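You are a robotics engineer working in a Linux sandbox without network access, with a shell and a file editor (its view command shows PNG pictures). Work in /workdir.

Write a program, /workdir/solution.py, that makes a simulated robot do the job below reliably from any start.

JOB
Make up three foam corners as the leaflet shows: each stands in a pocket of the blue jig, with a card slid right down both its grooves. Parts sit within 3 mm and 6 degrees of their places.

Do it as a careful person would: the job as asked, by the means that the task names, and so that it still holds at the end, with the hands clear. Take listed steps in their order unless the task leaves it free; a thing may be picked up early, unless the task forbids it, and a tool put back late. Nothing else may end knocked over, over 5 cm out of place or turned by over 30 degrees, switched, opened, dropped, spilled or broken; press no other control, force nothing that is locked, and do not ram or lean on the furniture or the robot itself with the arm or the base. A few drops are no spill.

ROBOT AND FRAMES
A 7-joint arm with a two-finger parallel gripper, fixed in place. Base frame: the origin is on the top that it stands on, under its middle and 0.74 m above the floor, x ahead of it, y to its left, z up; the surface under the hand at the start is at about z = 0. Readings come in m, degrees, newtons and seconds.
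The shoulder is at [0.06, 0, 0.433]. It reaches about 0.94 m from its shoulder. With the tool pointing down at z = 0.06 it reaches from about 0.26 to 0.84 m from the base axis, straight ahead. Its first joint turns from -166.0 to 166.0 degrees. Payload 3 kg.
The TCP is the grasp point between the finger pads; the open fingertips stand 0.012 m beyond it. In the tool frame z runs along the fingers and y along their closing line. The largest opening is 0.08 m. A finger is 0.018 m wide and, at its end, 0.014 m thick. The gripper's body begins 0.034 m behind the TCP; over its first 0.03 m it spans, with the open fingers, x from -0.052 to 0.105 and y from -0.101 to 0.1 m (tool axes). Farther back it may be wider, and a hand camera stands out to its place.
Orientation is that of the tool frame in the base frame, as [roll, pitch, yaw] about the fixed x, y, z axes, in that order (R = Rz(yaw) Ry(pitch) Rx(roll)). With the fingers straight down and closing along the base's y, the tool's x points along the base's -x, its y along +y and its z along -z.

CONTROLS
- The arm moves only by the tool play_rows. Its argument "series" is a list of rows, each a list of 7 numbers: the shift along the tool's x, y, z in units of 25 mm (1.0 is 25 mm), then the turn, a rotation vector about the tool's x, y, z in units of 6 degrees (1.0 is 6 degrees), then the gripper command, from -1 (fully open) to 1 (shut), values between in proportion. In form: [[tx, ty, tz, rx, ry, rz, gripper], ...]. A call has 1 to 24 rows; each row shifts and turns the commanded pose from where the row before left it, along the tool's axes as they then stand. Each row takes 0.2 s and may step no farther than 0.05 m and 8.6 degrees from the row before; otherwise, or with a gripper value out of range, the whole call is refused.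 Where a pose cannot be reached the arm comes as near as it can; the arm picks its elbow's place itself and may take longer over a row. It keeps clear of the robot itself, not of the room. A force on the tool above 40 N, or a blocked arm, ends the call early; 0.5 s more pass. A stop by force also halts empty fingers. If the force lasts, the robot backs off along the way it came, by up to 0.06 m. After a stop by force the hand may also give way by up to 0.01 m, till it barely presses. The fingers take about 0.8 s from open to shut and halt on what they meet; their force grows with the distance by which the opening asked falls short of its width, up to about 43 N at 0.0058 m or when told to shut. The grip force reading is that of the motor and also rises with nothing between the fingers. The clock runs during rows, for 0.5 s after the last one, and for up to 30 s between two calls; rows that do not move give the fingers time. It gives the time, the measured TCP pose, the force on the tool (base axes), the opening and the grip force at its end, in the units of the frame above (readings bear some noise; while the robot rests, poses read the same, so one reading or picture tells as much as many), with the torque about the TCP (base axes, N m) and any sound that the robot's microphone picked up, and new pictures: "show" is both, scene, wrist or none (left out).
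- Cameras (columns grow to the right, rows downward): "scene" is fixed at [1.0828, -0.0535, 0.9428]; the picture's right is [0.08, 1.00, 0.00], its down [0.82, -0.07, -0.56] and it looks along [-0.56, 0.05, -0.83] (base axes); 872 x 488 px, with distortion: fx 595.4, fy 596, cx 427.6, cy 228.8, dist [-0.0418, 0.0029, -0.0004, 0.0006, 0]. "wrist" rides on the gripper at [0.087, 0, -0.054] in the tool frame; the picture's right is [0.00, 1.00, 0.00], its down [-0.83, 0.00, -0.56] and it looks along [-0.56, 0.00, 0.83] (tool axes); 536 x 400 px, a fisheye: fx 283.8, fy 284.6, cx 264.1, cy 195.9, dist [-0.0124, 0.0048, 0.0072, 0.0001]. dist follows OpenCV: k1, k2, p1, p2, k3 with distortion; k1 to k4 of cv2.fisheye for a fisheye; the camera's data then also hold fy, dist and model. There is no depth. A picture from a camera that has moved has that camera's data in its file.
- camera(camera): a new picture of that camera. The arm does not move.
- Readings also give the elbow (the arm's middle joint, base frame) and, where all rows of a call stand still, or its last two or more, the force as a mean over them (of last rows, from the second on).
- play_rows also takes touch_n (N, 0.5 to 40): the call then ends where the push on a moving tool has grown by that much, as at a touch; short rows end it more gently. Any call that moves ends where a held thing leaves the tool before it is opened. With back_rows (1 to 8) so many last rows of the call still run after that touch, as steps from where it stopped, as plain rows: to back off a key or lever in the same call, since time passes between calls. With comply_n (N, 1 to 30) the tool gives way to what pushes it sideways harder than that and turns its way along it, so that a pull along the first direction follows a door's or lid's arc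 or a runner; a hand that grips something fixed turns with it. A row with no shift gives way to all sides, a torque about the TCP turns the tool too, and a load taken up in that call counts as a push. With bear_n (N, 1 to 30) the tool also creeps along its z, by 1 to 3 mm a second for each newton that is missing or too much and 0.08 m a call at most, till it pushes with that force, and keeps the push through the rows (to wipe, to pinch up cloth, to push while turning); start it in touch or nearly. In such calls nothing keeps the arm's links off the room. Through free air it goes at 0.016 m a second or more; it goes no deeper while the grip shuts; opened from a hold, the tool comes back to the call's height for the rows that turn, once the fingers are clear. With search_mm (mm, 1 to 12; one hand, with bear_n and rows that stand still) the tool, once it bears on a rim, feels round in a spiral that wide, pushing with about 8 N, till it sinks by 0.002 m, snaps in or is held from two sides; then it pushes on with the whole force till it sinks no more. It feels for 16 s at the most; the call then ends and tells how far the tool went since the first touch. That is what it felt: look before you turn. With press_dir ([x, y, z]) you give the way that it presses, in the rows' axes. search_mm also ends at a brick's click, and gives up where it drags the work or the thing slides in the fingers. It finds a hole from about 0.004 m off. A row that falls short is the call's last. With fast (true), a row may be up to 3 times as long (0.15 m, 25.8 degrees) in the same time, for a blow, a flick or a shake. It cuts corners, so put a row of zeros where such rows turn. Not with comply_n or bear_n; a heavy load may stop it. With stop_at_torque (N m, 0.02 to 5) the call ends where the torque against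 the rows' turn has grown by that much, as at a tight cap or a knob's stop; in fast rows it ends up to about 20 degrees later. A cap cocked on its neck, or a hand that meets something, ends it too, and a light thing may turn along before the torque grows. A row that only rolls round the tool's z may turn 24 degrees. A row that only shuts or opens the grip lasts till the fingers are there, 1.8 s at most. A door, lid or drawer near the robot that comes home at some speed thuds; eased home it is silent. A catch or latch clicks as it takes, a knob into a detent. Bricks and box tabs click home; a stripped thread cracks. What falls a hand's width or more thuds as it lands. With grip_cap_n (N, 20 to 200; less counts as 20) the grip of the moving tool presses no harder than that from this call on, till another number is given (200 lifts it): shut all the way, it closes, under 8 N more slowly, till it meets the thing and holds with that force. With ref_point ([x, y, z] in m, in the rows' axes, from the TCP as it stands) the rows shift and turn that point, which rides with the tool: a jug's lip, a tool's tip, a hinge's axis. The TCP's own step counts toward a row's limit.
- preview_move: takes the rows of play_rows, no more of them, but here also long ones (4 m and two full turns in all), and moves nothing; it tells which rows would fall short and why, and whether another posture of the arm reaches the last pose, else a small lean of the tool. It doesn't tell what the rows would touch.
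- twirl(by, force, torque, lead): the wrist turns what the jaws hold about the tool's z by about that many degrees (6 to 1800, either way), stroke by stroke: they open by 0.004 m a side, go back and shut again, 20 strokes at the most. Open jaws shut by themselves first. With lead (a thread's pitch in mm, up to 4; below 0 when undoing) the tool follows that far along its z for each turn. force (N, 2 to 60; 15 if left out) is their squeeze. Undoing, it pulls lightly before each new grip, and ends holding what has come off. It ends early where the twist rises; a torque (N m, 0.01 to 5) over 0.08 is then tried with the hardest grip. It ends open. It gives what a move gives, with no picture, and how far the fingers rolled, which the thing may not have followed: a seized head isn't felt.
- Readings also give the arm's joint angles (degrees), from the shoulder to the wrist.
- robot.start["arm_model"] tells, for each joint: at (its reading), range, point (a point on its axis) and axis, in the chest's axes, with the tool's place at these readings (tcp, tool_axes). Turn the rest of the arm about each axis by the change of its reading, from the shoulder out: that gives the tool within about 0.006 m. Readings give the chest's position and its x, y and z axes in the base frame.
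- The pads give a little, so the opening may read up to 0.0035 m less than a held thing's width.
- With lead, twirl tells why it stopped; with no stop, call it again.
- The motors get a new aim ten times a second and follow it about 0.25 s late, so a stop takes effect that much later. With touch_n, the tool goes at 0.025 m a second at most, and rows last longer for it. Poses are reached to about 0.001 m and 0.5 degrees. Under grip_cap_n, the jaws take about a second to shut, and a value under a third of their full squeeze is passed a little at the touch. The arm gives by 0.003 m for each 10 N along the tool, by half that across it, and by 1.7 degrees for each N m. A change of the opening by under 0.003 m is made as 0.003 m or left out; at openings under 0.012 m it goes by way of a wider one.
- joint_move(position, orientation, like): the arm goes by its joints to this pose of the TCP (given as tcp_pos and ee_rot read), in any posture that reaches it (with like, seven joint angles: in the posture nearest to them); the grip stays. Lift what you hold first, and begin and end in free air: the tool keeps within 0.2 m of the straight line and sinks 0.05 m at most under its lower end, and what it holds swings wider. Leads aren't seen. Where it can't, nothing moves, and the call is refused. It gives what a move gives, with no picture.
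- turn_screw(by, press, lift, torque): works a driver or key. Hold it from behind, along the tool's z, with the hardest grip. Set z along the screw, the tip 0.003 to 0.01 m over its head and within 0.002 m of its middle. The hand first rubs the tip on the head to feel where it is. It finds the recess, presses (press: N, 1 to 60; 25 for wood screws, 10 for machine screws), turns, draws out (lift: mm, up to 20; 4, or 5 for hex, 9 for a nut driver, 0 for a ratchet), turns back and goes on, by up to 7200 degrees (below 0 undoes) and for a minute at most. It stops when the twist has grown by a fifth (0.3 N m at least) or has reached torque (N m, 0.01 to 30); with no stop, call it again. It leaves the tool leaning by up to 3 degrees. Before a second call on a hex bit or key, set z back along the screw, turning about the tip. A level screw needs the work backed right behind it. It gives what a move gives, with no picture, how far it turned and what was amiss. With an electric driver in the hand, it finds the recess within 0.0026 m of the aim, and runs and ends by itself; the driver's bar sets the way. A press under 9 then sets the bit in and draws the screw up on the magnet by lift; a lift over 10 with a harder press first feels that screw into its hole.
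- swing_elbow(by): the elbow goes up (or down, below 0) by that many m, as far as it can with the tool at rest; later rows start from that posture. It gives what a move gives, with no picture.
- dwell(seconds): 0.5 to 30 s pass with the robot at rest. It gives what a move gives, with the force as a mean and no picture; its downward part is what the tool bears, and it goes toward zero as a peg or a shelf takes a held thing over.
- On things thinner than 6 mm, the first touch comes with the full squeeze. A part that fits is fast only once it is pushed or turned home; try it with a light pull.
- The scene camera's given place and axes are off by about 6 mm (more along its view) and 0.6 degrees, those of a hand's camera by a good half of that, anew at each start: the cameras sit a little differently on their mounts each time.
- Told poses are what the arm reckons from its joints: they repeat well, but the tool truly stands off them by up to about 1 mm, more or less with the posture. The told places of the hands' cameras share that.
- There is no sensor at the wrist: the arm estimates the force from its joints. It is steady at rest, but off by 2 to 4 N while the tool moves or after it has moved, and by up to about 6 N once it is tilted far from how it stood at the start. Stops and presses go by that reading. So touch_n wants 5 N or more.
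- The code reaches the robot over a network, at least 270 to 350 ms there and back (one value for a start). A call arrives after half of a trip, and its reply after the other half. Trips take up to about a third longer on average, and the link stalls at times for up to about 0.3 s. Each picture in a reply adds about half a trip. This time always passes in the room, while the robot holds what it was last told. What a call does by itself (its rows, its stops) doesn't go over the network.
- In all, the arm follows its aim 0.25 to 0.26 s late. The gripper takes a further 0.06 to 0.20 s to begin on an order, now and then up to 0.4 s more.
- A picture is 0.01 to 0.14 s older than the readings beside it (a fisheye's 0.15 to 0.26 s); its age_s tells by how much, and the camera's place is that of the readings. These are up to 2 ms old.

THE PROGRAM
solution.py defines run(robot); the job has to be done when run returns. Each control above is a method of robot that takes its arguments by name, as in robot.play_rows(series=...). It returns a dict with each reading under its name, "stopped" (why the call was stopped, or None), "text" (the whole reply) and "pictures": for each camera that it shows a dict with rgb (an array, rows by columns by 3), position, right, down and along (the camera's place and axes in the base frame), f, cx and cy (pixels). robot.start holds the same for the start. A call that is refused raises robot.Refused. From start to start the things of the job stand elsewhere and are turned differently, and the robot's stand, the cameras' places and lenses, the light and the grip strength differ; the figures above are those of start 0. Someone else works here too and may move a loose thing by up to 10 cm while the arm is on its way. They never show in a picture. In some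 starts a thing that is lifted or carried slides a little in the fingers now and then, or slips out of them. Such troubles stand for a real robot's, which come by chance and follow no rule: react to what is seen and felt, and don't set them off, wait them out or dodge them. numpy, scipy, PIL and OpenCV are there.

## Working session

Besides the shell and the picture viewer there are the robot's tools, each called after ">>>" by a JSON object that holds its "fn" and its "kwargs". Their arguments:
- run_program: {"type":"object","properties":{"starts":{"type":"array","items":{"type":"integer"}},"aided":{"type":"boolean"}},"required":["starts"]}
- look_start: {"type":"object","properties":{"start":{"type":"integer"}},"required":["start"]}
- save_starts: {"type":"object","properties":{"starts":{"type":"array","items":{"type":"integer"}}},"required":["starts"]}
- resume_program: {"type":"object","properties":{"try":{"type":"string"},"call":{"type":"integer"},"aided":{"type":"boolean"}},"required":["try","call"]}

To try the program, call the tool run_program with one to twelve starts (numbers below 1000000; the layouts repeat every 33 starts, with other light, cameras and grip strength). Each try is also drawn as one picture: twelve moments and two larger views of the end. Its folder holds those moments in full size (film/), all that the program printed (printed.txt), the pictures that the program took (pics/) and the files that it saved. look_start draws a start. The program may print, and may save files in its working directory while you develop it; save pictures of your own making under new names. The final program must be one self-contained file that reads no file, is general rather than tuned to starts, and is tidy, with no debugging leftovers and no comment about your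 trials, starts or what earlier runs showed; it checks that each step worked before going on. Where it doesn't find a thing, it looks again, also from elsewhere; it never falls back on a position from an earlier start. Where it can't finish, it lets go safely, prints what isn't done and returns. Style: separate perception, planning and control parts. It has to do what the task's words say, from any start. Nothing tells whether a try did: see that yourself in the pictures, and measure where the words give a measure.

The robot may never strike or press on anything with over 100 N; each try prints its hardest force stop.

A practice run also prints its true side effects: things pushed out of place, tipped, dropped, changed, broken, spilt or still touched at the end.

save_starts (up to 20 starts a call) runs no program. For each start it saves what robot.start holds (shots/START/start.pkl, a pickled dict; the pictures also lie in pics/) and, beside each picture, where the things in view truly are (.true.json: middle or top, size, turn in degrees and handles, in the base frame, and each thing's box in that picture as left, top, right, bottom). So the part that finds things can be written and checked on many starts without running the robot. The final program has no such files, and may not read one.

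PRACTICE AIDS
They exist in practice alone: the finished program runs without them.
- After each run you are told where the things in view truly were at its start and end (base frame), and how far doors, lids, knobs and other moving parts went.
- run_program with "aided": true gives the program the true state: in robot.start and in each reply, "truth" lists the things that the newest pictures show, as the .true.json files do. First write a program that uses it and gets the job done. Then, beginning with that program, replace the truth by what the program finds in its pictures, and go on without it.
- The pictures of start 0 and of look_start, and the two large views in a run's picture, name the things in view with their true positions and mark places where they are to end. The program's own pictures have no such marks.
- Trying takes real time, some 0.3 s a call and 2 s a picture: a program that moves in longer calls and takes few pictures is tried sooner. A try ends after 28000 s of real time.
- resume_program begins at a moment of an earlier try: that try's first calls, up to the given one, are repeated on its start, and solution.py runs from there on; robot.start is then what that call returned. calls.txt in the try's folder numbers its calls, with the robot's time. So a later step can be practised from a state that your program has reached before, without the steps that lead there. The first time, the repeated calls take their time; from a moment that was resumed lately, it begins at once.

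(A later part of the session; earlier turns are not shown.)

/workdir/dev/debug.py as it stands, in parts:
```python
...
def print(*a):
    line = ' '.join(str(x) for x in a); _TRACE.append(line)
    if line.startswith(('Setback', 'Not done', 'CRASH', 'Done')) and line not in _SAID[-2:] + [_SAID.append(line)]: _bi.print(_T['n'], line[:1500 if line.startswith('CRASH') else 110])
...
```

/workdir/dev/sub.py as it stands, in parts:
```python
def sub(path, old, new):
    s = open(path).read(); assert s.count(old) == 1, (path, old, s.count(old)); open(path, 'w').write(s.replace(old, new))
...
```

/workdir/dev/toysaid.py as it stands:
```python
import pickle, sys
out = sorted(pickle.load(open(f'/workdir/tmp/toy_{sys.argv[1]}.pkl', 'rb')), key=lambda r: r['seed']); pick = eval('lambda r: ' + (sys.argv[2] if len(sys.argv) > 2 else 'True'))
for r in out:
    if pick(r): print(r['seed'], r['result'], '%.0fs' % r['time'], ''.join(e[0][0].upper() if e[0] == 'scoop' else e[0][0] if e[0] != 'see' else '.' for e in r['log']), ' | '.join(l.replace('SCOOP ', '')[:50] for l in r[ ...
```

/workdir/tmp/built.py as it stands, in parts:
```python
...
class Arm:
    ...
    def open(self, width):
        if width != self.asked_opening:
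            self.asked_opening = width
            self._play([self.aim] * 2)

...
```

```bash
cd /workdir && cat src/g_job.py
```

```text
# ======================================================================================
# The job
# ======================================================================================

SETBACKS, STEPS, STRAY_MOVES, CLEARINGS = 6, 40, 20, 6  # how many of each are borne before the robot gives up
OVER_NEIGHBOURS, OVER_FENCES = 112 * MM, 24 * MM  # heights of a held corner over its place
LOW_CARRY, HIGH_CARRY = 58 * MM, 148 * MM  # heights over the table of a corner carried round or over the others
CARD_HOVER, CARD_LIFT, CARD_RELEASE = 0.115, 0.178, 0.129  # heights of the tool
FIRM_CARD, ONE_CARD = 1.05 * MM, 2.5 * MM  # between these openings the pads have one card well in hand
LEAST_OPENING = {FOAM: 10 * MM, CARD: 0.05 * MM, STAND: 6 * MM}


class Job:
    """The steps of the job. Each checks its outcome and raises Trouble where that isn't right."""

    def __init__(self, robot):
        self.reach, self.world = Reach(robot.start), World()
        self.arm = Arm(robot, self.reach, self.world.obstacles)
        self.eyes = Eyes(self.arm, robot.start)
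        self.scout = Scout(self.arm, self.reach, self.eyes, self.world)
        self.held = self.in_hand = self.as_pinched = None
        self.lining = []  # the grooves of a held corner that hold a card
        self.clearings = 0  # how often a corner has been set aside

    def insist(self, step, *arguments):
        """Repeat a step till it has nothing left to do, backing off after setbacks; gives whether it got so far.

        A picture or a plan with nothing in it to fit counts as a setback too.
        """
        setbacks = 0
        for _ in range(STEPS):
            try:
                if not step(*arguments):
                    return True
            except (Trouble, ValueError) as trouble:
                print(f"Setback: {trouble}.")
                self.withdraw()
                setbacks += 1
                if setbacks == SETBACKS or isinstance(trouble, DeadEnd):
                    break
        return False

    def withdraw(self):
        """Rise to a safe height, noting what the fingers have lost before or lose on the way."""
        self.note_loss()
        try:
            if self.arm.aim[2, 3] < TRAVEL_HEIGHT:
                self.arm.move(shifted(self.arm.aim, 0.04 * UP), stride=10 * MM)
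            self.arm.travel(self.reach.kept_out(at_height(self.arm.aim, max(self.arm.aim[2, 3], CARRY_HEIGHT))))
        except Trouble:
            self.arm.straighten()
        self.note_loss()

    # ---- Holding

    def holds(self):
        return self.held is not None and self.arm.opening > LEAST_OPENING[self.held]

    def check_hold(self):
        if not self.holds():
            raise Trouble("the fingers hold nothing")

    def note_loss(self):
        if not self.holds():
            if self.held in (FOAM, CARD):
                self.world.lose(self.held, self.arm.tool @ self.in_hand)
            self.held = None

    def take(self, solid, in_hand):
        """Pinch a thing, which then lies at that pose in the tool's frame."""
        self.arm.pinch(CARD_SQUEEZE if solid is CARD else FOAM_SQUEEZE)
        self.held, self.in_hand, self.as_pinched = solid, in_hand, in_hand

    def look_with_load(self):
        """A view from the hand, and the held thing as it shows there."""
        view = self.eyes.wrist()
        self.check_hold()
        if self.held is FOAM:
            pose = fit_held_corner(view, view.tool @ self.in_hand)
        else:
            pose = fit_held_card(view, view.tool @ self.as_pinched)
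        if pose is not None:
            self.in_hand = inverse(view.tool) @ pose
        return view, [(self.held, view.tool @ self.in_hand)]

    def tool_for(self, pose, height=0.0):
        """The pose of the tool that puts the held thing at a height above a pose."""
        return shifted(pose, height * UP) @ inverse(self.in_hand)

    def release(self):
        self.arm.open({FOAM: FOAM_OPENING, CARD: 10 * MM, STAND: RAIL_OPENING}[self.held])
        self.held = None
        self.arm.move(backed_off(self.arm.aim, 0.045), stride=20 * MM)

    def empty_hand(self):
        """Put a held part where it can be taken anew."""
        if self.held is FOAM:
            self.rest_corner()
        elif self.held is CARD:
            self.return_card()

    def let_go(self):
        """Lower a held part onto the roomiest of the places that corners were taken from, and open the fingers."""
        if self.held is None:
            return
        place = max(self.world.vacated, key=lambda pose: gap([(FOAM, pose)], self.world.things()), default=self.arm.aim)
        self.arm.travel(self.reach.within(make_pose([*place[:2, 3], CARRY_HEIGHT], self.arm.aim[:3, :3])))
        self.arm.feel(shifted(self.arm.aim, -lowest(self.held, self.arm.aim @ self.in_hand) * UP))
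        self.release()

    # ---- Pushing

    def back_up(self, start):
        """Lift the fingers off what they have pushed; gives how far they have come over the table."""
        self.arm.move(self.reach.within(shifted(self.arm.aim, 0.02 * UP)), stride=10 * MM)
        return (self.arm.aim - start)[:3, 3] * [1, 1, 0]

    def nudge(self, way, opening):
        """Let the fingers down to a way's start, or onto what they touch just above it, and push along the way."""
        hover = at_height(way[0], CARD_HOVER)
        self.arm.open(opening)
        self.arm.travel(shifted(hover, max(0.29 - self.reach.wrist_radius(hover), 0) * self.reach.outward(hover)))
        if self.arm.feel(shifted(way[0], 3 * SKIM * UP)) < SKIM and self.arm.feel(way[0], 1.5 * MM) < 2 * SKIM:
            self.arm.creep([at_height(pose, self.arm.aim[2, 3]) for pose in way[1:]])
        return self.back_up(way[0])

    # ---- Corners

    def grip_corner(self, foam, grasp):
        """Pinch a corner's wall; gives where the corner stood."""
        self.arm.open(FOAM_OPENING)
        self.arm.travel(backed_off(foam @ grasp.tool, 0.05))
        seen = self.scout.confirm(self.eyes.wrist(), FOAM, foam, doubts(4, 2, 2, 3))
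        if seen is None:
            self.world.lose(FOAM, foam)
            raise Trouble("the corner isn't where it was")
        self.arm.move(backed_off(seen @ grasp.tool, 0.035))
        if self.arm.feel(seen @ grasp.tool) > 3 * MM:
            raise Trouble("the fingers didn't get down to the corner")
        self.take(FOAM, grasp.held)
        return seen

    def choose_grasp(self, foam, seat):
        """A grasp of a corner's top or, if it isn't level, of a wall's end; None if none fits."""
        if tilt_of(foam) < TUMBLED and (grasp := plan_grasp(self.reach, foam, seat, self.world.about(foam))):
            return grasp
        return self.first_fitting(END_GRASPS, foam) if tilt_of(foam) > LEVEL else None

    def first_fitting(self, grasps, foam):
        return next((grasp for grasp in grasps if grasp_fits(self.reach, grasp, foam, self.world.things(foam))
                     and self.arm.reaches(foam @ grasp.tool)), None)

    def lift_corner(self, foam, grasp):
        """Grip a corner and lift it to the height for carrying; further where it has slid in the fingers."""
        self.world.vacated.append(self.grip_corner(foam, grasp))
        self.lining = self.world.take_corner(foam)
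        rise = max(LOW_CARRY - lowest(FOAM, self.arm.aim @ self.in_hand), 0.02)
        while rise > 4 * MM:
            self.arm.move(self.reach.within(shifted(self.arm.aim, rise * UP)), stride=10 * MM)
            self.look_with_load()
            rise = LOW_CARRY - lowest(FOAM, self.arm.aim @ self.in_hand)

    def tug_corner(self, foam, nip):
        """Draw a corner that stands too far off nearer, by the tip of a wall."""
        self.grip_corner(foam, nip)
        start, nearer = self.arm.aim, plan_tug(self.reach, foam, nip, self.world.things(foam))
        self.world.lose(FOAM, foam)
        self.arm.move(shifted(start, 0.012 * UP), shifted(start, nearer + 0.012 * UP), stride=6 * MM)
        self.arm.feel(shifted(start, nearer + 4 * MM * UP), 2 * MM)
        self.release()

    def tip_corner(self, way):
        """Slip the shut fingers under the ridge of a corner that lies like a roof, and tip it onto its floor."""
        self.arm.open(0.0)
        self.arm.travel(way[0])
        if self.arm.feel(way[1]) > 3 * MM:
            raise Trouble("the fingers met something on the way under the corner")
        self.arm.move(*way[2:], stride=6 * MM)
        self.arm.move(backed_off(self.arm.aim, 0.05), stride=20 * MM)

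    def steer_corner(self, foam, way):
        """Turn and push a corner that lies like a roof, with the fingers astride its ridge."""
        self.arm.open(SADDLE_OPENING)
        self.arm.travel(shifted(way[0], 0.015 * UP))
        for pose in way:
            if self.arm.feel(pose) > 5 * MM:
                break
        self.arm.open(FULL_OPENING)
        self.world.lose(FOAM, foam, self.back_up(way[0]))

    def pick_corner(self, seat):
        """Lift the first loose corner that can be gripped, or bring one to where or how it can be."""
        for foam in self.scout.find_corners():
            roof, surroundings = lies_like_a_roof(foam), (self.world.edge, self.world.things(foam))
            if grasp := self.choose_grasp(foam, seat):
                self.lift_corner(foam, grasp)
            elif tilt_of(foam) < TUMBLED and (nip := self.first_fitting(NIPS, foam)):
                self.tug_corner(foam, nip)
            elif roof and (way := plan_tipping(self.reach, foam, *surroundings)) and self.arm.reaches(way[1]):
                self.tip_corner(way)
            elif roof and (way := plan_saddle(self.reach, foam, *surroundings)):
                self.steer_corner(foam, way)
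            else:
                continue
            return
        raise DeadEnd("no loose corner can be gripped")

    def carry_corner(self, place):
        """Take the held corner to above a place, low over the table as far as there is a way; gives how high above."""
        world, arm = self.world, self.arm
        height = LOW_CARRY - lowest(FOAM, place)
        goal, tumbled = self.tool_for(place, height), max(tilt_of(arm.aim @ self.in_hand), tilt_of(place)) > TUMBLED
        if world.astray(FOAM) == 1 + len(world.lying(FOAM)) and arm.aim[2, 3] < TRAVEL_HEIGHT and not tumbled:
            route = plan_low_route(self.reach, arm.aim, goal, self.in_hand, world.things())
            arm.move(*route, stride=25 * MM)
            if route[-1] is goal:
                arm.raise_elbow()
                return height
            self.look_with_load()
        hang = arm.aim[2, 3] - lowest(FOAM, arm.aim @ self.in_hand)
        arm.travel(self.tool_for(place, OVER_NEIGHBOURS), max(hang + HIGH_CARRY, SWING_HEIGHT * tumbled))
        return OVER_NEIGHBOURS

    def resting_place(self, foam, in_hand):
        """A free place within reach for a corner that is held so; None if there is none."""
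        world = self.world
        places = resting_places(self.reach, foam, in_hand, [world.jig, *world.vacated], world.edge, world.about(foam),
                                world.lying(CARD))
        return next((pose for pose in itertools.islice(places, 40) if self.arm.reaches(pose @ inverse(in_hand))), None)

    def rest_corner(self):
        """Put the held corner down on a free place."""
        world = self.world
        if (place := self.resting_place(self.arm.aim @ self.in_hand, self.in_hand)) is None:
            raise Trouble("there is no free place to put the corner on")
        for height in (self.carry_corner(place), 0.02):
            self.arm.move(self.tool_for(place, height))
            self.look_with_load()
        self.arm.feel(self.tool_for(place, -7 * MM), 2 * MM)
        world.note(FOAM, self.arm.tool @ self.in_hand)
        world.rested.append((self.arm.tool @ self.in_hand, self.lining))
        self.release()

    def seat_corner(self, pocket):
        """Bring the held corner down into a pocket, looking at both on the way, and let it go there."""
        world = self.world

        def line_up(height, doubt):
            self.arm.move(self.tool_for(world.seat(pocket), height))
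            view, load = self.look_with_load()
            if not can_seat(self.reach, self.tool_for(world.seat(pocket)), world.things()):
                raise Trouble("the corner has swung in the fingers")
            jig = self.scout.confirm(view, JIG, world.jig, doubts(doubt, 1, 0.2, 1), load, POSSIBLE)
            world.jig = world.jig if jig is None else jig
            return jig is not None

        if not any(line_up(height, 3) for height in (self.carry_corner(world.seat(pocket)), OVER_NEIGHBOURS)):
            self.rest_corner()
            self.scout.find_jig()
            raise Trouble("the jig wasn't where it had been")
        line_up(OVER_FENCES, 1)
        self.arm.move(self.tool_for(world.seat(pocket), OVER_FENCES - 2 * MM))
        self.arm.feel(self.tool_for(world.seat(pocket), -0.5 * MM))
        foam = self.look_with_load()[1][0][1]
        if (foam - world.seat(pocket))[2, 3] > 4 * MM:
            if world.missing(CARD) and not self.lining:
                self.rest_corner()
                self.scout.find_astray(CARD, world.seat(pocket))
            raise Trouble("the corner doesn't go down into its pocket")
        world.seated[pocket] = foam
        world.faced |= {(pocket, groove) for groove in self.lining}
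        world.cleared.discard(pocket)
        self.release()

    def fetch_corner(self, pocket):
        """Do the next thing that brings a corner to an empty pocket."""
        world, seat = self.world, self.world.seat(pocket)
        if cards := [card for card in world.lying(CARD) if world.blocks(card, [pocket])]:
            self.empty_hand()
            if not self.retrieve_card(cards[0]) and any(world.blocks(card, [pocket]) for card in world.lying(CARD)):
                raise DeadEnd("a card lies in the pocket")
        elif self.held is not FOAM:
            self.empty_hand()
            self.pick_corner(seat)
        elif can_seat(self.reach, self.tool_for(seat), world.things()):
            self.seat_corner(pocket)
        else:
            self.rest_corner()

    def centre_corner(self, pocket):
        """Slide a corner to the middle of its pocket by one of its walls, whose card the pinch takes along."""
        world = self.world
        foam, seat = world.seated[pocket], world.seat(pocket)
        grasp = plan_grasp(self.reach, foam, seat, world.about(foam))
        if grasp is None or grasp.skew:
            raise Trouble("the corner can't be gripped in its pocket")
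        self.grip_corner(foam, grasp)
        inward = -GROOVES[grasp.wall][:3, 1] * MM * ((pocket, grasp.wall) in world.faced)
        self.arm.feel(self.tool_for(seat @ make_pose(inward)))
        world.seated[pocket] = seat
        self.release()

    def set_corner_aside(self, card):
        """Lift the seated corner nearest to a stray card out of the hand's way; gives whether there was one."""
        world, place = self.world, footing(card)
< truncated lines 308-329 >
...se by what the fingers hold of it."""
        held = inverse(self.arm.tool) @ self.world.stand
        try:
            self.arm.move(goal @ inverse(self.world.stand) @ self.arm.aim, stride=8 * MM)
        finally:
            self.world.stand = levelled(self.arm.tool @ held)

    def move_stand(self, goals):
        """Slide the empty stand by a slot's rails to the first goal with room for the hand; gives whether any had."""
        world = self.world
        for goal in goals:
            tool = plan_rail_grasp(self.reach, world.stand, goal, world.apart_from_stand(), world.strays)
            if tool is not None:
                break
        else:
            return False
        self.arm.open(RAIL_OPENING)
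        self.arm.travel(backed_off(tool, 0.03))
        if self.arm.feel(tool) > 3 * MM:
            raise Trouble("the fingers met something on the way to the card stand")
        self.take(STAND, np.eye(4))
        try:
            if not self.holds():
                raise Trouble("the fingers missed the card stand's rails")
            self.slide_stand(goal)
        finally:
            self.release()
        return True

    def make_room(self, card):
        """Slide the empty stand aside, with a stray card on it or away from one; gives whether it did."""
        world, before = self.world, self.world.stand
        if world.stocked or apart(before, world.stand_home)[0] > 0.2 or apart(before, footing(card))[0] > 0.3:
            return False
        if not self.move_stand(roomier_places(self.reach, before, world.jig, world.edge, world.apart_from_stand())):
            return False
        world.lose(CARD, card, (world.stand - before)[:3, 3] / 2)
        return True

    def put_stand_back(self):
        """Slide the empty stand back to its place; gives whether it was out of place."""
        world = self.world
        if world.stocked:
            return False
        self.confirm_stand(self.scout.look_at(world.stand, height=TRAVEL_HEIGHT))
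        distance, angle = apart(levelled(world.stand), world.stand_home)
        if distance < 0.012 and angle < 8:
            return False
        way_back = step_between(levelled(world.stand), plan_stand_return(self.reach, world.stand, world.stand_home))
        if not self.move_stand(world.stand @ step_pose(part * way_back) for part in (1, 0.75, 0.5)):
            raise Trouble("the hand has no room to slide the card stand back")
        return True

    # ---- Cards

    def pick_card(self):
        """Take the next card from the stand, first drawing the stand out by it if the one after needs room."""
        world = self.world
        if not world.stocked:
            raise DeadEnd("no card is left in the stand")
        slots = plan_card_order(self.reach, world.stand, world.stocked, world.jig, world.strays)
        corners = [thing for thing in world.things() if thing[0] is FOAM]
        self.arm.open(CARD_OPENING)
        tool = plan_card_grasp(self.reach, world.stand @ SLOTS[slots[0]], corners)[0]
        self.arm.travel(self.reach.kept_out(at_height(tool, TRAVEL_HEIGHT)))
        self.confirm_stand(self.eyes.wrist())
        tool, in_hand = plan_card_grasp(self.reach, world.stand @ SLOTS[slots[0]], corners)
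        self.arm.move(backed_off(tool, 0.035))
        if self.arm.feel(tool) > 3 * MM:
            raise Trouble("the fingers met something on the way to the card")
        self.take(CARD, in_hand)
        if self.arm.opening > ONE_CARD:
            self.release()
            raise Trouble("the fingers closed on more than one card")
        if not self.holds():
            world.stocked.remove(slots[0])
            raise Trouble("the fingers found no card in the slot")
        shift = plan_stand_shift(self.reach, world.stand, slots[:2], world.edge, world.apart_from_stand(),
                                 world.lying(CARD))
        if shift.any():
            self.slide_stand(shifted(world.stand, shift))
        self.draw_card(slots[0])

    def check_card(self):
        """The pads close further on a card that has slid towards their tips."""
        if self.arm.opening < FIRM_CARD:
            raise Trouble("the card has slid in the fingers")

    def draw_card(self, slot):
        """Lift the pinched card out of its slot; one that slides in the fingers at once is set back into it."""
        world, pinched_at = self.world, self.arm.aim
        world.stocked.remove(slot)
        self.arm.move(shifted(pinched_at, 0.025 * UP), stride=10 * MM)
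        if self.holds() and self.arm.opening < FIRM_CARD and self.arm.feel(pinched_at) < RAIL_HEIGHT + 2 * MM:
            world.stocked.add(slot)
            self.release()
            raise Trouble("the card has slid in the fingers")
        self.check_card()
        room = np.clip(world.edge.inside(self.arm.aim) - 0.1, 0, 0.025)
        clear = shifted(self.arm.aim, room * away_from_robot(self.reach, world.stand))
        self.arm.move(clear, at_height(clear, CARD_LIFT if world.stocked else CARD_HOVER), stride=25 * MM)
        self.check_card()

    def scoop_card(self, card, way, opening, in_hand):
        """Raise a stray card's free edge with one pad, pinch it by its faces and lift it; gives whether that worked."""
        self.arm.open(opening)
        self.arm.travel(way[0])
        self.world.lose(CARD, card)
        if self.arm.feel(way[1]) < 3 * MM and self.arm.creep(way[2:]):
            self.take(CARD, in_hand)
        self.arm.move(backed_off(self.arm.aim, 0.025), stride=10 * MM)
        self.arm.move(self.reach.within(self.reach.kept_out(at_height(self.arm.aim, CARD_LIFT))), stride=25 * MM)
        self.note_loss()
        return self.holds()

    def free_slot(self, in_hand, *but):
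        """An empty slot for a card that is held so, and the card's pose in the stand's frame; None if there is none."""
        world = self.world
        slots = plan_card_order(self.reach, world.stand, world.empty_slots(), world.jig, world.strays)
        slots.sort(key=world.awkward.count)
        return plan_slot(self.reach, world.stand, slots, in_hand, world.edge, world.things(*but))

    def try_scoop(self, card, futile):
        """Scoop a stray card up, in no way that has proved futile, and stand it in a slot; gives whether it tried."""
        world = self.world
        for way, opening, in_hand in plan_scoops(self.reach, card, futile, world.edge, world.things(card)):
            if self.free_slot(in_hand, card) and self.arm.reaches(way[1]):
                futile.append(way)
                if self.scoop_card(card, way, opening, in_hand):
                    self.return_card(sure=abs(card[2, 1]) < 0.5)
                return True
        return False

    def try_nudge(self, card, futile, most):
        """Push a stray card on, in no direction that has proved futile; gives whether there was a way to."""
        world = self.world
        if nudge := plan_nudge(self.reach, card, futile, world.edge, world.things(card), most):
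            futile.append(nudge[0])
            world.lose(CARD, card, self.nudge(*nudge))
        return nudge is not None

    def retrieve_card(self, place):
        """Bring a card that has gone astray near a place back to the stand; gives whether that worked.

        One that is hard to get at is left till the stand is empty and can be slid aside, unless it blocks a pocket.
        """
        world, futile, missed, before, stock = self.world, [], [], np.eye(4), len(self.world.stocked)
        for _ in range(STRAY_MOVES):
            if (card := self.scout.find_astray(CARD, place)) is None:
                return False
            if CARD.distance(transform(inverse(world.stand @ before) @ card, CARD_OUTLINE)).max() > 8 * MM:
                futile, before = [], inverse(world.stand) @ card
            urgent = not world.stocked or world.blocks(card, range(len(POCKETS)))
            if slots := [slot for slot in world.empty_slots() if stands_at(card, world.stand @ SLOTS[slot])]:
                world.stocked.add(slots[0])
                world.forget(card)
            elif not (self.try_scoop(card, missed) or self.try_nudge(card, futile, EASY) or self.make_room(card)
                      or (urgent and (self.try_nudge(card, futile, GAMBLE) or self.set_corner_aside(card)
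                                      or self.try_nudge(card, futile, np.inf)))):
                return False
            if len(world.stocked) > stock:
                return True
            place = world.lost_at[CARD][-1]
        return False

    def restock(self):
        """Retrieve a card from where one was lost; once the stand is empty, look for it everywhere else too."""
        world = self.world
        for place in world.places_to_search(CARD)[:1 if world.stocked else None]:
            if self.retrieve_card(place):
                return

    def return_card(self, sure=True):
        """Stand the held card in an empty slot. A touch on the slot's rail first tells how far the card juts out.

        Unless it stands upright, and it was sure where it lay between the pads, it is noted as one to look for there.
        """
        world = self.world
        if not (free := self.free_slot(self.as_pinched)):
            raise DeadEnd("the card can't be stood in any slot")
        slot, place = free

        def tool_for(height, aside=0.0):
            return self.tool_for(world.stand @ place @ make_pose((0, aside, 0)), height)

        self.in_hand = self.as_pinched
        self.arm.travel(tool_for(0.11), CARRY_HEIGHT)
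        self.check_hold()
        self.confirm_stand(self.eyes.wrist(), [(CARD, self.arm.tool @ self.in_hand)])
        self.arm.move(tool_for(RAIL_HEIGHT + 0.022, 5 * MM))
        self.arm.feel(tool_for(RAIL_HEIGHT - 0.015, 5 * MM), 2 * MM)
        jut = (self.arm.tool - tool_for(RAIL_HEIGHT, 5 * MM))[2, 3]
        self.in_hand = self.as_pinched = self.as_pinched @ make_pose(-jut * place[2, :3])
        self.arm.move(tool_for(RAIL_HEIGHT + 5 * MM, 5 * MM))
        for aside in (0, 0.7, -0.7, 1.4, -1.4, 2.1, -2.1):
            self.arm.move(tool_for(RAIL_HEIGHT + 5 * MM, aside * MM))
            if self.arm.feel(tool_for(2 * MM, aside * MM), 2 * MM) < 8 * MM:
                break
        else:
            world.awkward.append(slot)
            raise Trouble("the card doesn't go into its slot")
        self.check_hold()
        if sure and tilt_of(place) < LEVEL:
            world.stocked.add(slot)
        else:
            world.awkward += [slot] * (tilt_of(place) > LEVEL)
            world.lose(CARD, world.stand @ place)
        self.release()

    def face_wall(self, pocket, groove):
        """Fetch a card and slide it down a groove, lined up by eye; where it catches, try a little to either side."""
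        world = self.world
        self.pick_card()
        way = max((GROOVES[groove], GROOVES[groove] @ HALF_TURN),
                  key=lambda pose: self.reach.roll_spare(self.tool_for(world.seated[pocket] @ pose)))

        def tool_for(height, off_wall=0.0, along=0.0):
            offset = make_pose(GROOVES[groove][:3, :3] @ [along, -off_wall, 0])
            return self.tool_for(world.seated[pocket] @ offset @ way, height)

        def line_up(height):
            self.arm.move(tool_for(height, 2 * MM))
            view, load = self.look_with_load()
            self.check_card()
            foam = self.scout.confirm(view, FOAM, world.seated[pocket], doubts(3, 1, 0.4, 2), load)
            if foam is None:
                raise Trouble("the corner wasn't where it had been")
            world.seated[pocket] = foam

        self.arm.travel(tool_for(0.108, 2 * MM), CARRY_HEIGHT)
        line_up(0.108)
        for along in (0, 2 * MM, -2 * MM):
            line_up(0.089)
            self.arm.move(tool_for(0.086, 2 * MM, along))
            if self.arm.feel(tool_for(0.077, 2 * MM, along), 2 * MM) < 3 * MM:
                self.arm.move(tool_for(0.077, 0, along))
                if (self.arm.feel(tool_for(0.065, 0, along), 1.5 * MM) < 3 * MM
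                        and self.arm.feel(at_height(tool_for(0.0, 0, along), CARD_RELEASE), 5 * MM) < 3 * MM):
                    world.faced.add((pocket, groove))
                    self.release()
                    return
            self.arm.move(tool_for(0.086, 0, along), stride=10 * MM)
        raise Trouble("the card doesn't go into its groove")

    def press_card(self, pocket, groove, proud):
        """Push a card that stands proud right down with the shut fingertips."""
        card = self.world.seated[pocket] @ GROOVES[groove]
        tool = plan_card_grasp(self.reach, card, [])[0]
        top = card[2, 3] + CARD_HEIGHT + FINGERTIP
        self.arm.open(0.0)
        self.arm.travel(at_height(tool, top + proud + 0.01))
        if self.arm.feel(at_height(tool, top), 2 * MM, 15) > 2 * HEIGHT_TOLERANCE:
            self.world.faced.remove((pocket, groove))
            self.world.lose(CARD, card)
            raise Trouble("the card is stuck in its groove")
        self.arm.move(backed_off(self.arm.aim, 0.03))

    # ---- The whole

    def advance(self, pocket):
        """Do the next thing that a pocket needs; gives whether it needed anything."""
        world = self.world
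        if unfilled := (world.cleared | {pocket}) - set(world.seated):
            self.fetch_corner(min(unfilled))
            return True
        self.empty_hand()
        offset, prouds = self.scout.inspect(pocket)
        highest = max(prouds, key=prouds.get, default=None)
        empty = [groove for groove in range(len(GROOVES)) if groove not in prouds]
        if np.linalg.norm(offset[:2]) > PLACE_TOLERANCE or abs(offset[5]) > TURN_TOLERANCE:
            self.centre_corner(pocket)
        elif prouds and prouds[highest] > HEIGHT_TOLERANCE:
            self.press_card(pocket, highest, prouds[highest])
        elif empty:
            if world.astray(CARD):
                self.restock()
            if not world.cleared:
                self.face_wall(pocket, empty[0])
        else:
            return False
        return True

    def work(self):
        """Make up the corners one after another and tidy up, then go over it all again; gives what isn't done."""
        if not self.insist(self.scout.survey):
            return ["the jig and the card stand weren't both found, so no corner is made up"]
        for _ in range(2):
            undone = [f"the corner in pocket {pocket + 1} isn't made up"
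                      for pocket in range(len(POCKETS)) if not self.insist(self.advance, pocket)]
            if not (self.insist(self.empty_hand) or self.insist(self.let_go)):
                undone.append("the hand still holds a part")
            elif not self.insist(self.put_stand_back):
                undone.append("the card stand isn't back in its place")
        return undone


def run(robot):
    job = Job(robot)
    undone = job.work()
    job.withdraw()
    print("Not done: " + "; ".join(undone) + "." if undone else "Done: three corners are made up.")
```

```bash
cd /workdir && cat dev/debug.py dev/inject.py dev/build.sh; python3 dev/toysaid.py j "r['result']!='ok'" | head -30
```

```text
# ---- development tracing
import pickle as _pk, time as _tm, traceback as _tb, sys as _sys
np.set_printoptions(precision=1, suppress=True, linewidth=200)
import builtins as _bi
_TRACE = []; _SAID = []
def print(*a):
    line = ' '.join(str(x) for x in a); _TRACE.append(line)
    if line.startswith(('Setback', 'Not done', 'CRASH', 'Done')) and line not in _SAID[-2:] + [_SAID.append(line)]: _bi.print(_T['n'], line[:1500 if line.startswith('CRASH') else 110])
_LOG = []; _T = {'truth': None, 'n': 0, 'time': 0}
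_NAMES = {id(JIG): 'corner jig', id(FOAM): 'grooved foam corner', id(STAND): 'card stand', id(CARD): 'kraft facing card'}
def _pp(p): return '(%.1f %.1f %.1f y%.1f t%.1f)' % (*(p[:3, 3] * 1e3), yaw_of(p), angle_between(p[:3, 2], UP))
def _vs(solid, pose):
    ts = [t for t in (_T['truth'] or []) if t['name'] == _NAMES.get(id(solid))]
    if not ts: return ''
    c = transform(pose, solid.middle); t = min(ts, key=lambda t: np.linalg.norm(c - t['centre']))
    return ' err %s %.1f' % ((c - t['centre']) * 1e3, (yaw_of(pose) - t['yaw'] + 90) % 180 - 90)
class _Robot:
    def __init__(s, r): s.r = r; s.start = r.start; s.Refused = r.Refused
    def __getattr__(s, name):
        def call(**kw):
            rep = getattr(s.r, name)(**kw); _T['n'] += 1; _T['time'] = rep.get('time', _T['time'])
            if rep.get('truth'): _T['truth'] = rep['truth']
            f = _sys._getframe(1); who = []
            while f and len(who) < 4:
                if not f.f_code.co_name.startswith(('_', '<')): who.append(f.f_code.co_name)
                f = f.f_back
            if 'tcp_pos' in rep:
                extra = [l for l in rep['text'].split('\n') if not l.startswith(('time','tcp_pos','ee_rot','ft_f','torque','gripper_w','grasp_f','joint','elbow','chest','stopped','mean force'))]
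                print('%d %.0fs %s n%d p%s r%s w%.1f F%s q%s %s %s' % (_T['n'], rep['time'], '<'.join(who[:3]), len(kw.get('series', [])), np.array(rep['tcp_pos']) * 1e3, rep['ee_rot'], rep['gripper_width'] * 1e3,
                      rep['ft_force'], np.round(rep['joint angles']).astype(int), 'STOP ' + rep['stopped'][:150] if rep['stopped'] else '', ' | '.join(e[:120] for e in extra if e and 'pics/' not in e and 'picture' not in e)))
            else: print(_T['n'], name, rep['text'][:300])
            return rep
        return call
def _wrap_view(name):
    old = getattr(Eyes, name)
    def new(s):
        v = old(s); v.index = len(_LOG)
        _LOG.append(dict(cam=name, name=_sys._getframe(1).f_code.co_name, pic=s.arm.reply['pictures'][name], cast=v.cast, told=v.told, error=(inverse(v.told) @ v.pose) if v.calibrated else None, tool=v.tool, opening=s.arm.opening, truth=_T['truth'], call=_T['n'], fits=[]))
        print('   VIEW', v.index, name); return v
    setattr(Eyes, name, new)
_wrap_view('wrist'); _wrap_view('scene')
_locate, _find, _fhc, _cal, _pg = locate, find_things, fit_held_card, Eyes.calibrate, plan_grasp
_depth = [0]
def _keep(view, solid, pose, merit, guess=None, others=()):
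    if hasattr(view, 'index'): _LOG[view.index]['fits'].append(dict(name=_NAMES.get(id(solid)), pose=pose, merit=merit, guess=guess, others=[(_NAMES.get(id(s)), p) for s, p in others]))
def locate(view, solid, guess, doubt, others=(), *a, **k):
    pose, merit = _locate(view, solid, guess, doubt, others, *a, **k)
    if not _depth[0]:
        st = step_between(guess, pose); _keep(view, solid, pose, merit, guess, others)
        print('   locate', _NAMES.get(id(solid)), _pp(pose), 'merit %.2f' % merit, 'moved', st[:3] * 1e3, st[3:], _vs(solid, pose))
    return pose, merit
def find_things(view, kind, *a, **k):
    _depth[0] += 1; t = _tm.time(); out = _find(view, kind, *a, **k); _depth[0] -= 1
    for p, m in out[:4 if kind is FOAMS else 2]:
        if m > 0.3: print('   find', _NAMES.get(id(kind.solid)), _pp(p), 'merit %.2f' % m, _vs(kind.solid, p), '%.1fs' % (_tm.time() - t)); _keep(view, kind.solid, p, m)
    return out
def fit_held_card(view, card, *a, **k):
    out = _fhc(view, card, *a, **k)
    if out is None: print('   held card None', _vs(CARD, card)); _keep(view, CARD, card, 0, card)
    else: st = step_between(card, out); print('   held card moved', st[:3] * 1e3, st[3:], _vs(CARD, out)); _keep(view, CARD, out, 1, card)
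    return out
def _calibrate(s, *a):
    jig = _cal(s, *a); st = step_between(np.eye(4), s.mount_error)
    print('   calibrated', st[:3] * 1e3, np.round(st[3:], 2).tolist(), _pp(jig), _vs(JIG, jig)); return jig
Eyes.calibrate = _calibrate
def plan_grasp(reach, foam, *a, **k):
    out = _pg(reach, foam, *a, **k); print('   grasp', out and (out.wall, round(out.cost), out.skew, 'spare %.1f' % (reach.spare(foam @ out.tool) * 1e3))); return out
_insp = Scout.inspect
def _inspect(s, pocket):
    o, p = _insp(s, pocket); print('   OFFSET', pocket, o[:3] * 1e3, o[3:], {g: round(float(v) * 1e3) for g, v in p.items()}); return o, p
Scout.inspect = _inspect
_ins = Job.insist
def _insist(s, step, *a):
    def logged(*a):
        try: return step(*a)
        except Trouble as t:
            if 'left the tool' in str(t) or 'hold nothing' in str(t) or 'slipped' in str(t):
                at = s.arm.tool; print('Setback DROP', 'foam' if s.held is FOAM else 'card', (at[:3, 3] * 1e3).round())
            raise
    return _ins(s, logged, *a)
Job.insist = _insist
_fs = find_stray
def find_stray(views, solid, area, things):
    t = _tm.time(); card, merit = _fs(views, solid, area, things)
    odd = [(np.round(np.array(x['centre']) * 1e3).astype(int).tolist(), x['tilt']) for x in _T['truth'] or [] if x['name'] == _NAMES[id(solid)] and (x['tilt'] > 3 if solid is FOAM else 7 < x['tilt'] < 173)]
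    if card is None: print('   stray None', len(views), odd)
    else:
        for v in views[-3:]: _keep(v, solid, card, merit)
        _c = transform(card, solid.middle) * 1e3; _e = min([np.linalg.norm(_c - o[0]) for o in odd], default=-1)
        print('Done', 'card' if solid is CARD else 'foam', 'v%d/%d %.2f' % (len(views), views[-1].index, merit), _c.round(), 't%.0f n%.0f' % (tilt_of(card), np.degrees(np.arccos(abs(card[2, 1])))), '' if 0 <= _e < 4 else odd)
    return card, merit
_pn = plan_nudge
def plan_nudge(reach, card, futile, edge, things, most):
    t = _tm.time(); out = _pn(reach, card, futile, edge, things, most)
    _LOG[-1]['plan'] = (card, list(futile), dict(edge.__dict__), [(_NAMES.get(id(s)), p) for s, p in things])
    print('Done', out and 'nudge%.0f L%.0f %s > %s %.0f' % (out[1] * 1e3, lean_of(out[0][0]), (out[0][0][:3, 3] * 1e3).round(), (out[0][-1][:2, 3] * 1e3).round(), apart(out[0][0], out[0][-1])[1]), '%.0fs' % (_tm.time() - t)); return out
_sc0 = Job.scoop_card
def _scoop(s, card, way, held):
    if abs(held[2, 2]) < .3: print('Done SIDE')
    print('Done scoop lean %.0f slant %.0f' % (lean_of(way[-1]), angle_between(held[:3, 2], -UP))); return _sc0(s, card, way, held)
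Job.scoop_card = _scoop
_run = run
def run(robot):
    try: _run(_Robot(robot))
    except Exception: print('CRASH', _tb.format_exc())
    _pk.dump(_LOG, open('log.pkl', 'wb')); open('trace.txt', 'w').write('\n'.join(_TRACE) + '\n')
_mr = Job.make_room
def _mr2(s, card):
    out = _mr(s, card); print('Done make_room', out, (s.world.stand[:2, 3] * 1e3).round()); return out
Job.make_room = _mr2


# ---- fault injection: let go of what is carried
import zlib as _zl
_INJ = dict(kind='card', which=(1, 3, 5), rows=(1, 34))
class _Faulty:
    def __init__(s, r):
        s.r = r; s.start = r.start; s.Refused = r.Refused; s.count = 0; s.left = None
        s.rng = np.random.default_rng(_zl.crc32(r.start['pictures']['scene']['rgb'].tobytes()))
    def __getattr__(s, name): return getattr(s.r, name)
    def arm_(s):
        s.count += 1
        if s.count in _INJ['which']: s.left = int(s.rng.integers(*_INJ['rows']))
    def play_rows(s, series, **kw):
        if s.left is not None and series[0][6] < 0.99: s.left = None
        if s.left is None or 'show' in kw or 'touch_n' in kw: return s.r.play_rows(series=series, **kw)
        if s.left >= len(series): s.left -= len(series); return s.r.play_rows(series=series, **kw)
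        k = s.left; s.left = None
        g = 0.75 if _INJ['kind'] == 'card' else -0.4
        rows = [list(r) for r in series[:k]] + [list(r[:6]) + [g] for r in series[k:k + 3]]
        rows = rows[:21] + [[0] * 6 + [g]] * 3
        s.r.play_rows(series=rows, **kw)
        rep = dict(s.r.play_rows(series=[[0] * 6 + [1.0]] * 2)); rep['stopped'] = 'the held thing left the tool (injected)'
        return rep
_F = [None]
_draw = Job.draw_card
def _draw2(s, slot):
    if _INJ['kind'] == 'card' and not _F[0].retrying: _F[0].arm_()
    _F[0].retrying = False
    _draw(s, slot)
Job.draw_card = _draw2
_rs = Job.restock
def _restock(s):
    n = len(s.world.stocked); _rs(s); _F[0].retrying = len(s.world.stocked) > n
    print('Done restock', _F[0].retrying)
Job.restock = _restock
_gc = Job.grip_corner
def _gc2(s, *a):
    out = _gc(s, *a)
    if _INJ['kind'] == 'foam': _F[0].arm_()
    return out
Job.grip_corner = _gc2
_run2 = run
def run(robot):
    _F[0] = _Faulty(robot); _F[0].retrying = False; _run2(_F[0])
#!/bin/bash
cd /workdir
if [ "$1" = final ]; then cat src/*.py > solution.py; else cat src/*.py dev/debug.py > solution.py; fi
python3 -c "import ast;ast.parse(open('/workdir/solution.py').read())" && wc -l solution.py
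2 CRASH 0s . Traceback (most recent call last): |   File "/workdir/dev/toyrun.py", line 10, in one |     try: r = j.story() |              ~~~~~~~^^ |   File "<string>", line 170, in story |   File "<string>", line 144, in attempt |   File "/workdir/tmp/built.py", line 2424, in insi |     if not step(*arguments)
4 CRASH 0s . Traceback (most recent call last): |   File "/workdir/dev/toyrun.py", line 10, in one |     try: r = j.story() |              ~~~~~~~^^ |   File "<string>", line 170, in story |   File "<string>", line 144, in attempt |   File "/workdir/tmp/built.py", line 2424, in insi |     if not step(*arguments)
7 CRASH 0s . Traceback (most recent call last): |   File "/workdir/dev/toyrun.py", line 10, in one |     try: r = j.story() |              ~~~~~~~^^ |   File "<string>", line 170, in story |   File "<string>", line 144, in attempt |   File "/workdir/tmp/built.py", line 2424, in insi |     if not step(*arguments)
9 CRASH 0s . Traceback (most recent call last): |   File "/workdir/dev/toyrun.py", line 10, in one |     try: r = j.story() |              ~~~~~~~^^ |   File "<string>", line 170, in story |   File "<string>", line 144, in attempt |   File "/workdir/tmp/built.py", line 2424, in insi |     if not step(*arguments)
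11 CRASH 0s . Traceback (most recent call last): |   File "/workdir/dev/toyrun.py", line 10, in one |     try: r = j.story() |              ~~~~~~~^^ |   File "<string>", line 170, in story |   File "<string>", line 144, in attempt |   File "/workdir/tmp/built.py", line 2424, in insi |     if not step(*arguments)
14 CRASH 0s . Traceback (most recent call last): |   File "/workdir/dev/toyrun.py", line 10, in one |     try: r = j.story() |              ~~~~~~~^^ |   File "<string>", line 170, in story |   File "<string>", line 144, in attempt |   File "/workdir/tmp/built.py", line 2424, in insi |     if not step(*arguments)
17 CRASH 0s . Traceback (most recent call last): |   File "/workdir/dev/toyrun.py", line 10, in one |     try: r = j.story() |              ~~~~~~~^^ |   File "<string>", line 170, in story |   File "<string>", line 144, in attempt |   File "/workdir/tmp/built.py", line 2424, in insi |     if not step(*arguments)
21 CRASH 0s . Traceback (most recent call last): |   File "/workdir/dev/toyrun.py", line 10, in one |     try: r = j.story() |              ~~~~~~~^^ |   File "<string>", line 170, in story |   File "<string>", line 144, in attempt |   File "/workdir/tmp/built.py", line 2424, in insi |     if not step(*arguments)
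24 CRASH 0s . Traceback (most recent call last): |   File "/workdir/dev/toyrun.py", line 10, in one |     try: r = j.story() |              ~~~~~~~^^ |   File "<string>", line 170, in story |   File "<string>", line 144, in attempt |   File "/workdir/tmp/built.py", line 2424, in insi |     if not step(*arguments)
28 CRASH 0s . Traceback (most recent call last): |   File "/workdir/dev/toyrun.py", line 10, in one |     try: r = j.story() |              ~~~~~~~^^ |   File "<string>", line 170, in story |   File "<string>", line 144, in attempt |   File "/workdir/tmp/built.py", line 2424, in insi |     if not step(*arguments)
31 CRASH 0s . Traceback (most recent call last): |   File "/workdir/dev/toyrun.py", line 10, in one |     try: r = j.story() |              ~~~~~~~^^ |   File "<string>", line 170, in story |   File "<string>", line 144, in attempt |   File "/workdir/tmp/built.py", line 2424, in insi |     if not step(*arguments)
32 CRASH 0s . Traceback (most recent call last): |   File "/workdir/dev/toyrun.py", line 10, in one |     try: r = j.story() |              ~~~~~~~^^ |   File "<string>", line 170, in story |   File "<string>", line 144, in attempt |   File "/workdir/tmp/built.py", line 2424, in insi |     if not step(*arguments)
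35 CRASH 0s . Traceback (most recent call last): |   File "/workdir/dev/toyrun.py", line 10, in one |     try: r = j.story() |              ~~~~~~~^^ |   File "<string>", line 170, in story |   File "<string>", line 144, in attempt |   File "/workdir/tmp/built.py", line 2424, in insi |     if not step(*arguments)
40 CRASH 0s . Traceback (most recent call last): |   File "/workdir/dev/toyrun.py", line 10, in one |     try: r = j.story() |              ~~~~~~~^^ |   File "<string>", line 170, in story |   File "<string>", line 144, in attempt |   File "/workdir/tmp/built.py", line 2424, in insi |     if not step(*arguments)
42 CRASH 0s . Traceback (most recent call last): |   File "/workdir/dev/toyrun.py", line 10, in one |     try: r = j.story() |              ~~~~~~~^^ |   File "<string>", line 170, in story |   File "<string>", line 144, in attempt |   File "/workdir/tmp/built.py", line 2424, in insi |     if not step(*arguments)
45 CRASH 0s . Traceback (most recent call last): |   File "/workdir/dev/toyrun.py", line 10, in one |     try: r = j.story() |              ~~~~~~~^^ |   File "<string>", line 170, in story |   File "<string>", line 144, in attempt |   File "/workdir/tmp/built.py", line 2424, in insi |     if not step(*arguments)
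47 CRASH 0s . Traceback (most recent call last): |   File "/workdir/dev/toyrun.py", line 10, in one |     try: r = j.story() |              ~~~~~~~^^ |   File "<string>", line 170, in story |   File "<string>", line 144, in attempt |   File "/workdir/tmp/built.py", line 2424, in insi |     if not step(*arguments)
49 CRASH 0s . Traceback (most recent call last): |   File "/workdir/dev/toyrun.py", line 10, in one |     try: r = j.story() |              ~~~~~~~^^ |   File "<string>", line 170, in story |   File "<string>", line 144, in attempt |   File "/workdir/tmp/built.py", line 2424, in insi |     if not step(*arguments)
51 CRASH 0s . Traceback (most recent call last): |   File "/workdir/dev/toyrun.py", line 10, in one |     try: r = j.story() |              ~~~~~~~^^ |   File "<string>", line 170, in story |   File "<string>", line 144, in attempt |   File "/workdir/tmp/built.py", line 2424, in insi |     if not step(*arguments)
56 CRASH 0s . Traceback (most recent call last): |   File "/workdir/dev/toyrun.py", line 10, in one |     try: r = j.story() |              ~~~~~~~^^ |   File "<string>", line 170, in story |   File "<string>", line 144, in attempt |   File "/workdir/tmp/built.py", line 2424, in insi |     if not step(*arguments)
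61 CRASH 0s . Traceback (most recent call last): |   File "/workdir/dev/toyrun.py", line 10, in one |     try: r = j.story() |              ~~~~~~~^^ |   File "<string>", line 170, in story |   File "<string>", line 144, in attempt |   File "/workdir/tmp/built.py", line 2424, in insi |     if not step(*arguments)
62 CRASH 0s . Traceback (most recent call last): |   File "/workdir/dev/toyrun.py", line 10, in one |     try: r = j.story() |              ~~~~~~~^^ |   File "<string>", line 170, in story |   File "<string>", line 144, in attempt |   File "/workdir/tmp/built.py", line 2424, in insi |     if not step(*arguments)
68 CRASH 0s . Traceback (most recent call last): |   File "/workdir/dev/toyrun.py", line 10, in one |     try: r = j.story() |              ~~~~~~~^^ |   File "<string>", line 170, in story |   File "<string>", line 144, in attempt |   File "/workdir/tmp/built.py", line 2424, in insi |     if not step(*arguments)
69 CRASH 0s . Traceback (most recent call last): |   File "/workdir/dev/toyrun.py", line 10, in one |     try: r = j.story() |              ~~~~~~~^^ |   File "<string>", line 170, in story |   File "<string>", line 144, in attempt |   File "/workdir/tmp/built.py", line 2424, in insi |     if not step(*arguments)
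71 CRASH 0s . Traceback (most recent call last): |   File "/workdir/dev/toyrun.py", line 10, in one |     try: r = j.story() |              ~~~~~~~^^ |   File "<string>", line 170, in story |   File "<string>", line 144, in attempt |   File "/workdir/tmp/built.py", line 2424, in insi |     if not step(*arguments)
75 CRASH 0s . Traceback (most recent call last): |   File "/workdir/dev/toyrun.py", line 10, in one |     try: r = j.story() |              ~~~~~~~^^ |   File "<string>", line 170, in story |   File "<string>", line 144, in attempt |   File "/workdir/tmp/built.py", line 2424, in insi |     if not step(*arguments)
76 CRASH 0s . Traceback (most recent call last): |   File "/workdir/dev/toyrun.py", line 10, in one |     try: r = j.story() |              ~~~~~~~^^ |   File "<string>", line 170, in story |   File "<string>", line 144, in attempt |   File "/workdir/tmp/built.py", line 2424, in insi |     if not step(*arguments)
79 CRASH 0s . Traceback (most recent call last): |   File "/workdir/dev/toyrun.py", line 10, in one |     try: r = j.story() |              ~~~~~~~^^ |   File "<string>", line 170, in story |   File "<string>", line 144, in attempt |   File "/workdir/tmp/built.py", line 2424, in insi |     if not step(*arguments)
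81 CRASH 0s . Traceback (most recent call last): |   File "/workdir/dev/toyrun.py", line 10, in one |     try: r = j.story() |              ~~~~~~~^^ |   File "<string>", line 170, in story |   File "<string>", line 144, in attempt |   File "/workdir/tmp/built.py", line 2424, in insi |     if not step(*arguments)
84 CRASH 0s . Traceback (most recent call last): |   File "/workdir/dev/toyrun.py", line 10, in one |     try: r = j.story() |              ~~~~~~~^^ |   File "<string>", line 170, in story |   File "<string>", line 144, in attempt |   File "/workdir/tmp/built.py", line 2424, in insi |     if not step(*arguments)Traceback (most recent call last):
  File "/workdir/dev/toysaid.py", line 4, in <module>
    if pick(r): print(r['seed'], r['result'], '%.0fs' % r['time'], ''.join(e[0][0].upper() if e[0] == 'scoop' else e[0][0] if e[0] != 'see' else '.' for e in r['log']), ' | '.join(l.replace('SCOOP ', '')[:50] for l in r['said'].split('\n') if l and not l.startswith('Setback: the fingers m'))[:300])
                ~~~~~^^^^^^^^^^^^^^^^^^^^^^^^^^^^^^^^^^^^^^^^^^^^^^^^^^^^^^^^^^^^^^^^^^^^^^^^^^^^^^^^^^^^^^^^^^^^^^^^^^^^^^^^^^^^^^^^^^^^^^^^^^^^^^^^^^^^^^^^^^^^^^^^^^^^^^^^^^^^^^^^^^^^^^^^^^^^^^^^^^^^^^^^^^^^^^^^^^^^^^^^^^^^^^^^^^^^^^^^^^^^^^^^^^^^^^^^^^^^^^^^^^^^^^^^^^^^^^^^^^^^^^^^^^^^^^^^^^^^^^
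BrokenPipeError: [Errno 32] Broken pipe
```

```bash
cd /workdir && cat dev/toyrun.py dev/toysum.py; python3 - <<'E'
import pickle,glob
print(glob.glob('tmp/*j*.pkl'))
E
cat > tmp/ed49.py <<'E'
exec(open('/workdir/dev/sub.py').read())
E
cat dev/sub.py
```

```text
import os; os.environ['OMP_NUM_THREADS'] = os.environ['OPENBLAS_NUM_THREADS'] = '1'
exec(open('/workdir/dev/toy.py').read())
import collections, multiprocessing, io, contextlib, traceback
cv2.setNumThreads(1)
NAMES = {id(v): k for k, v in dict(FOAM=FOAM, JIG=JIG, STAND=STAND, CARD=CARD, LEAFLET_BERTH=LEAFLET_BERTH).items()}
def one(seed):
    t = time.time(); j = case(seed); w0 = where(j)
    if SKIP(w0): return None
    with contextlib.redirect_stdout(io.StringIO()) as said:
        try: r = j.story()
        except Exception: r = 'CRASH'; print(traceback.format_exc())
    log = [(e[0], e[1], e[2], [(NAMES[id(s)], p) for s, p in e[3]]) for e in j.log if len(e) > 3]
    return dict(seed=seed, lay=j.lay, k=j.k, first=w0, last=where(j), result=r, log=log, said=said.getvalue(), time=time.time() - t, jams=j.arm.jams)
if __name__ == '__main__':
    seeds = eval(sys.argv[2]); SKIP = eval('lambda w: ' + (sys.argv[3] if len(sys.argv) > 3 else 'False')); out = []
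    with multiprocessing.Pool(2) as pool:
        for r in pool.imap_unordered(one, seeds):
            if r: out.append(r); pickle.dump(out, open(f'/workdir/tmp/toy_{sys.argv[1]}.pkl', 'wb')) if len(out) % 10 == 0 else 0
    pickle.dump(out, open(f'/workdir/tmp/toy_{sys.argv[1]}.pkl', 'wb'))
import pickle, sys, collections
for name in sys.argv[1:]:
    out = pickle.load(open(f'/workdir/tmp/toy_{name}.pkl', 'rb')); T = collections.defaultdict(collections.Counter)
    for r in out: T[r['first']][r['result']] += 1
    print(name, len(out), dict(collections.Counter(r['result'] for r in out)), 'time %.0f' % sum(r['time'] for r in out))
    for k, v in sorted(T.items()): print('  ', k, dict(v), sorted(r['seed'] for r in out if r['first'] == k and r['result'] != 'ok')[:30])
['tmp/toy_j.pkl']
def sub(path, old, new):
    s = open(path).read(); assert s.count(old) == 1, (path, old, s.count(old)); open(path, 'w').write(s.replace(old, new))
def between(path, start, end, new):
    s = open(path).read(); a = s.index(start); b = s.index(end, a); open(path, 'w').write(s[:a] + new + s[b:])
```

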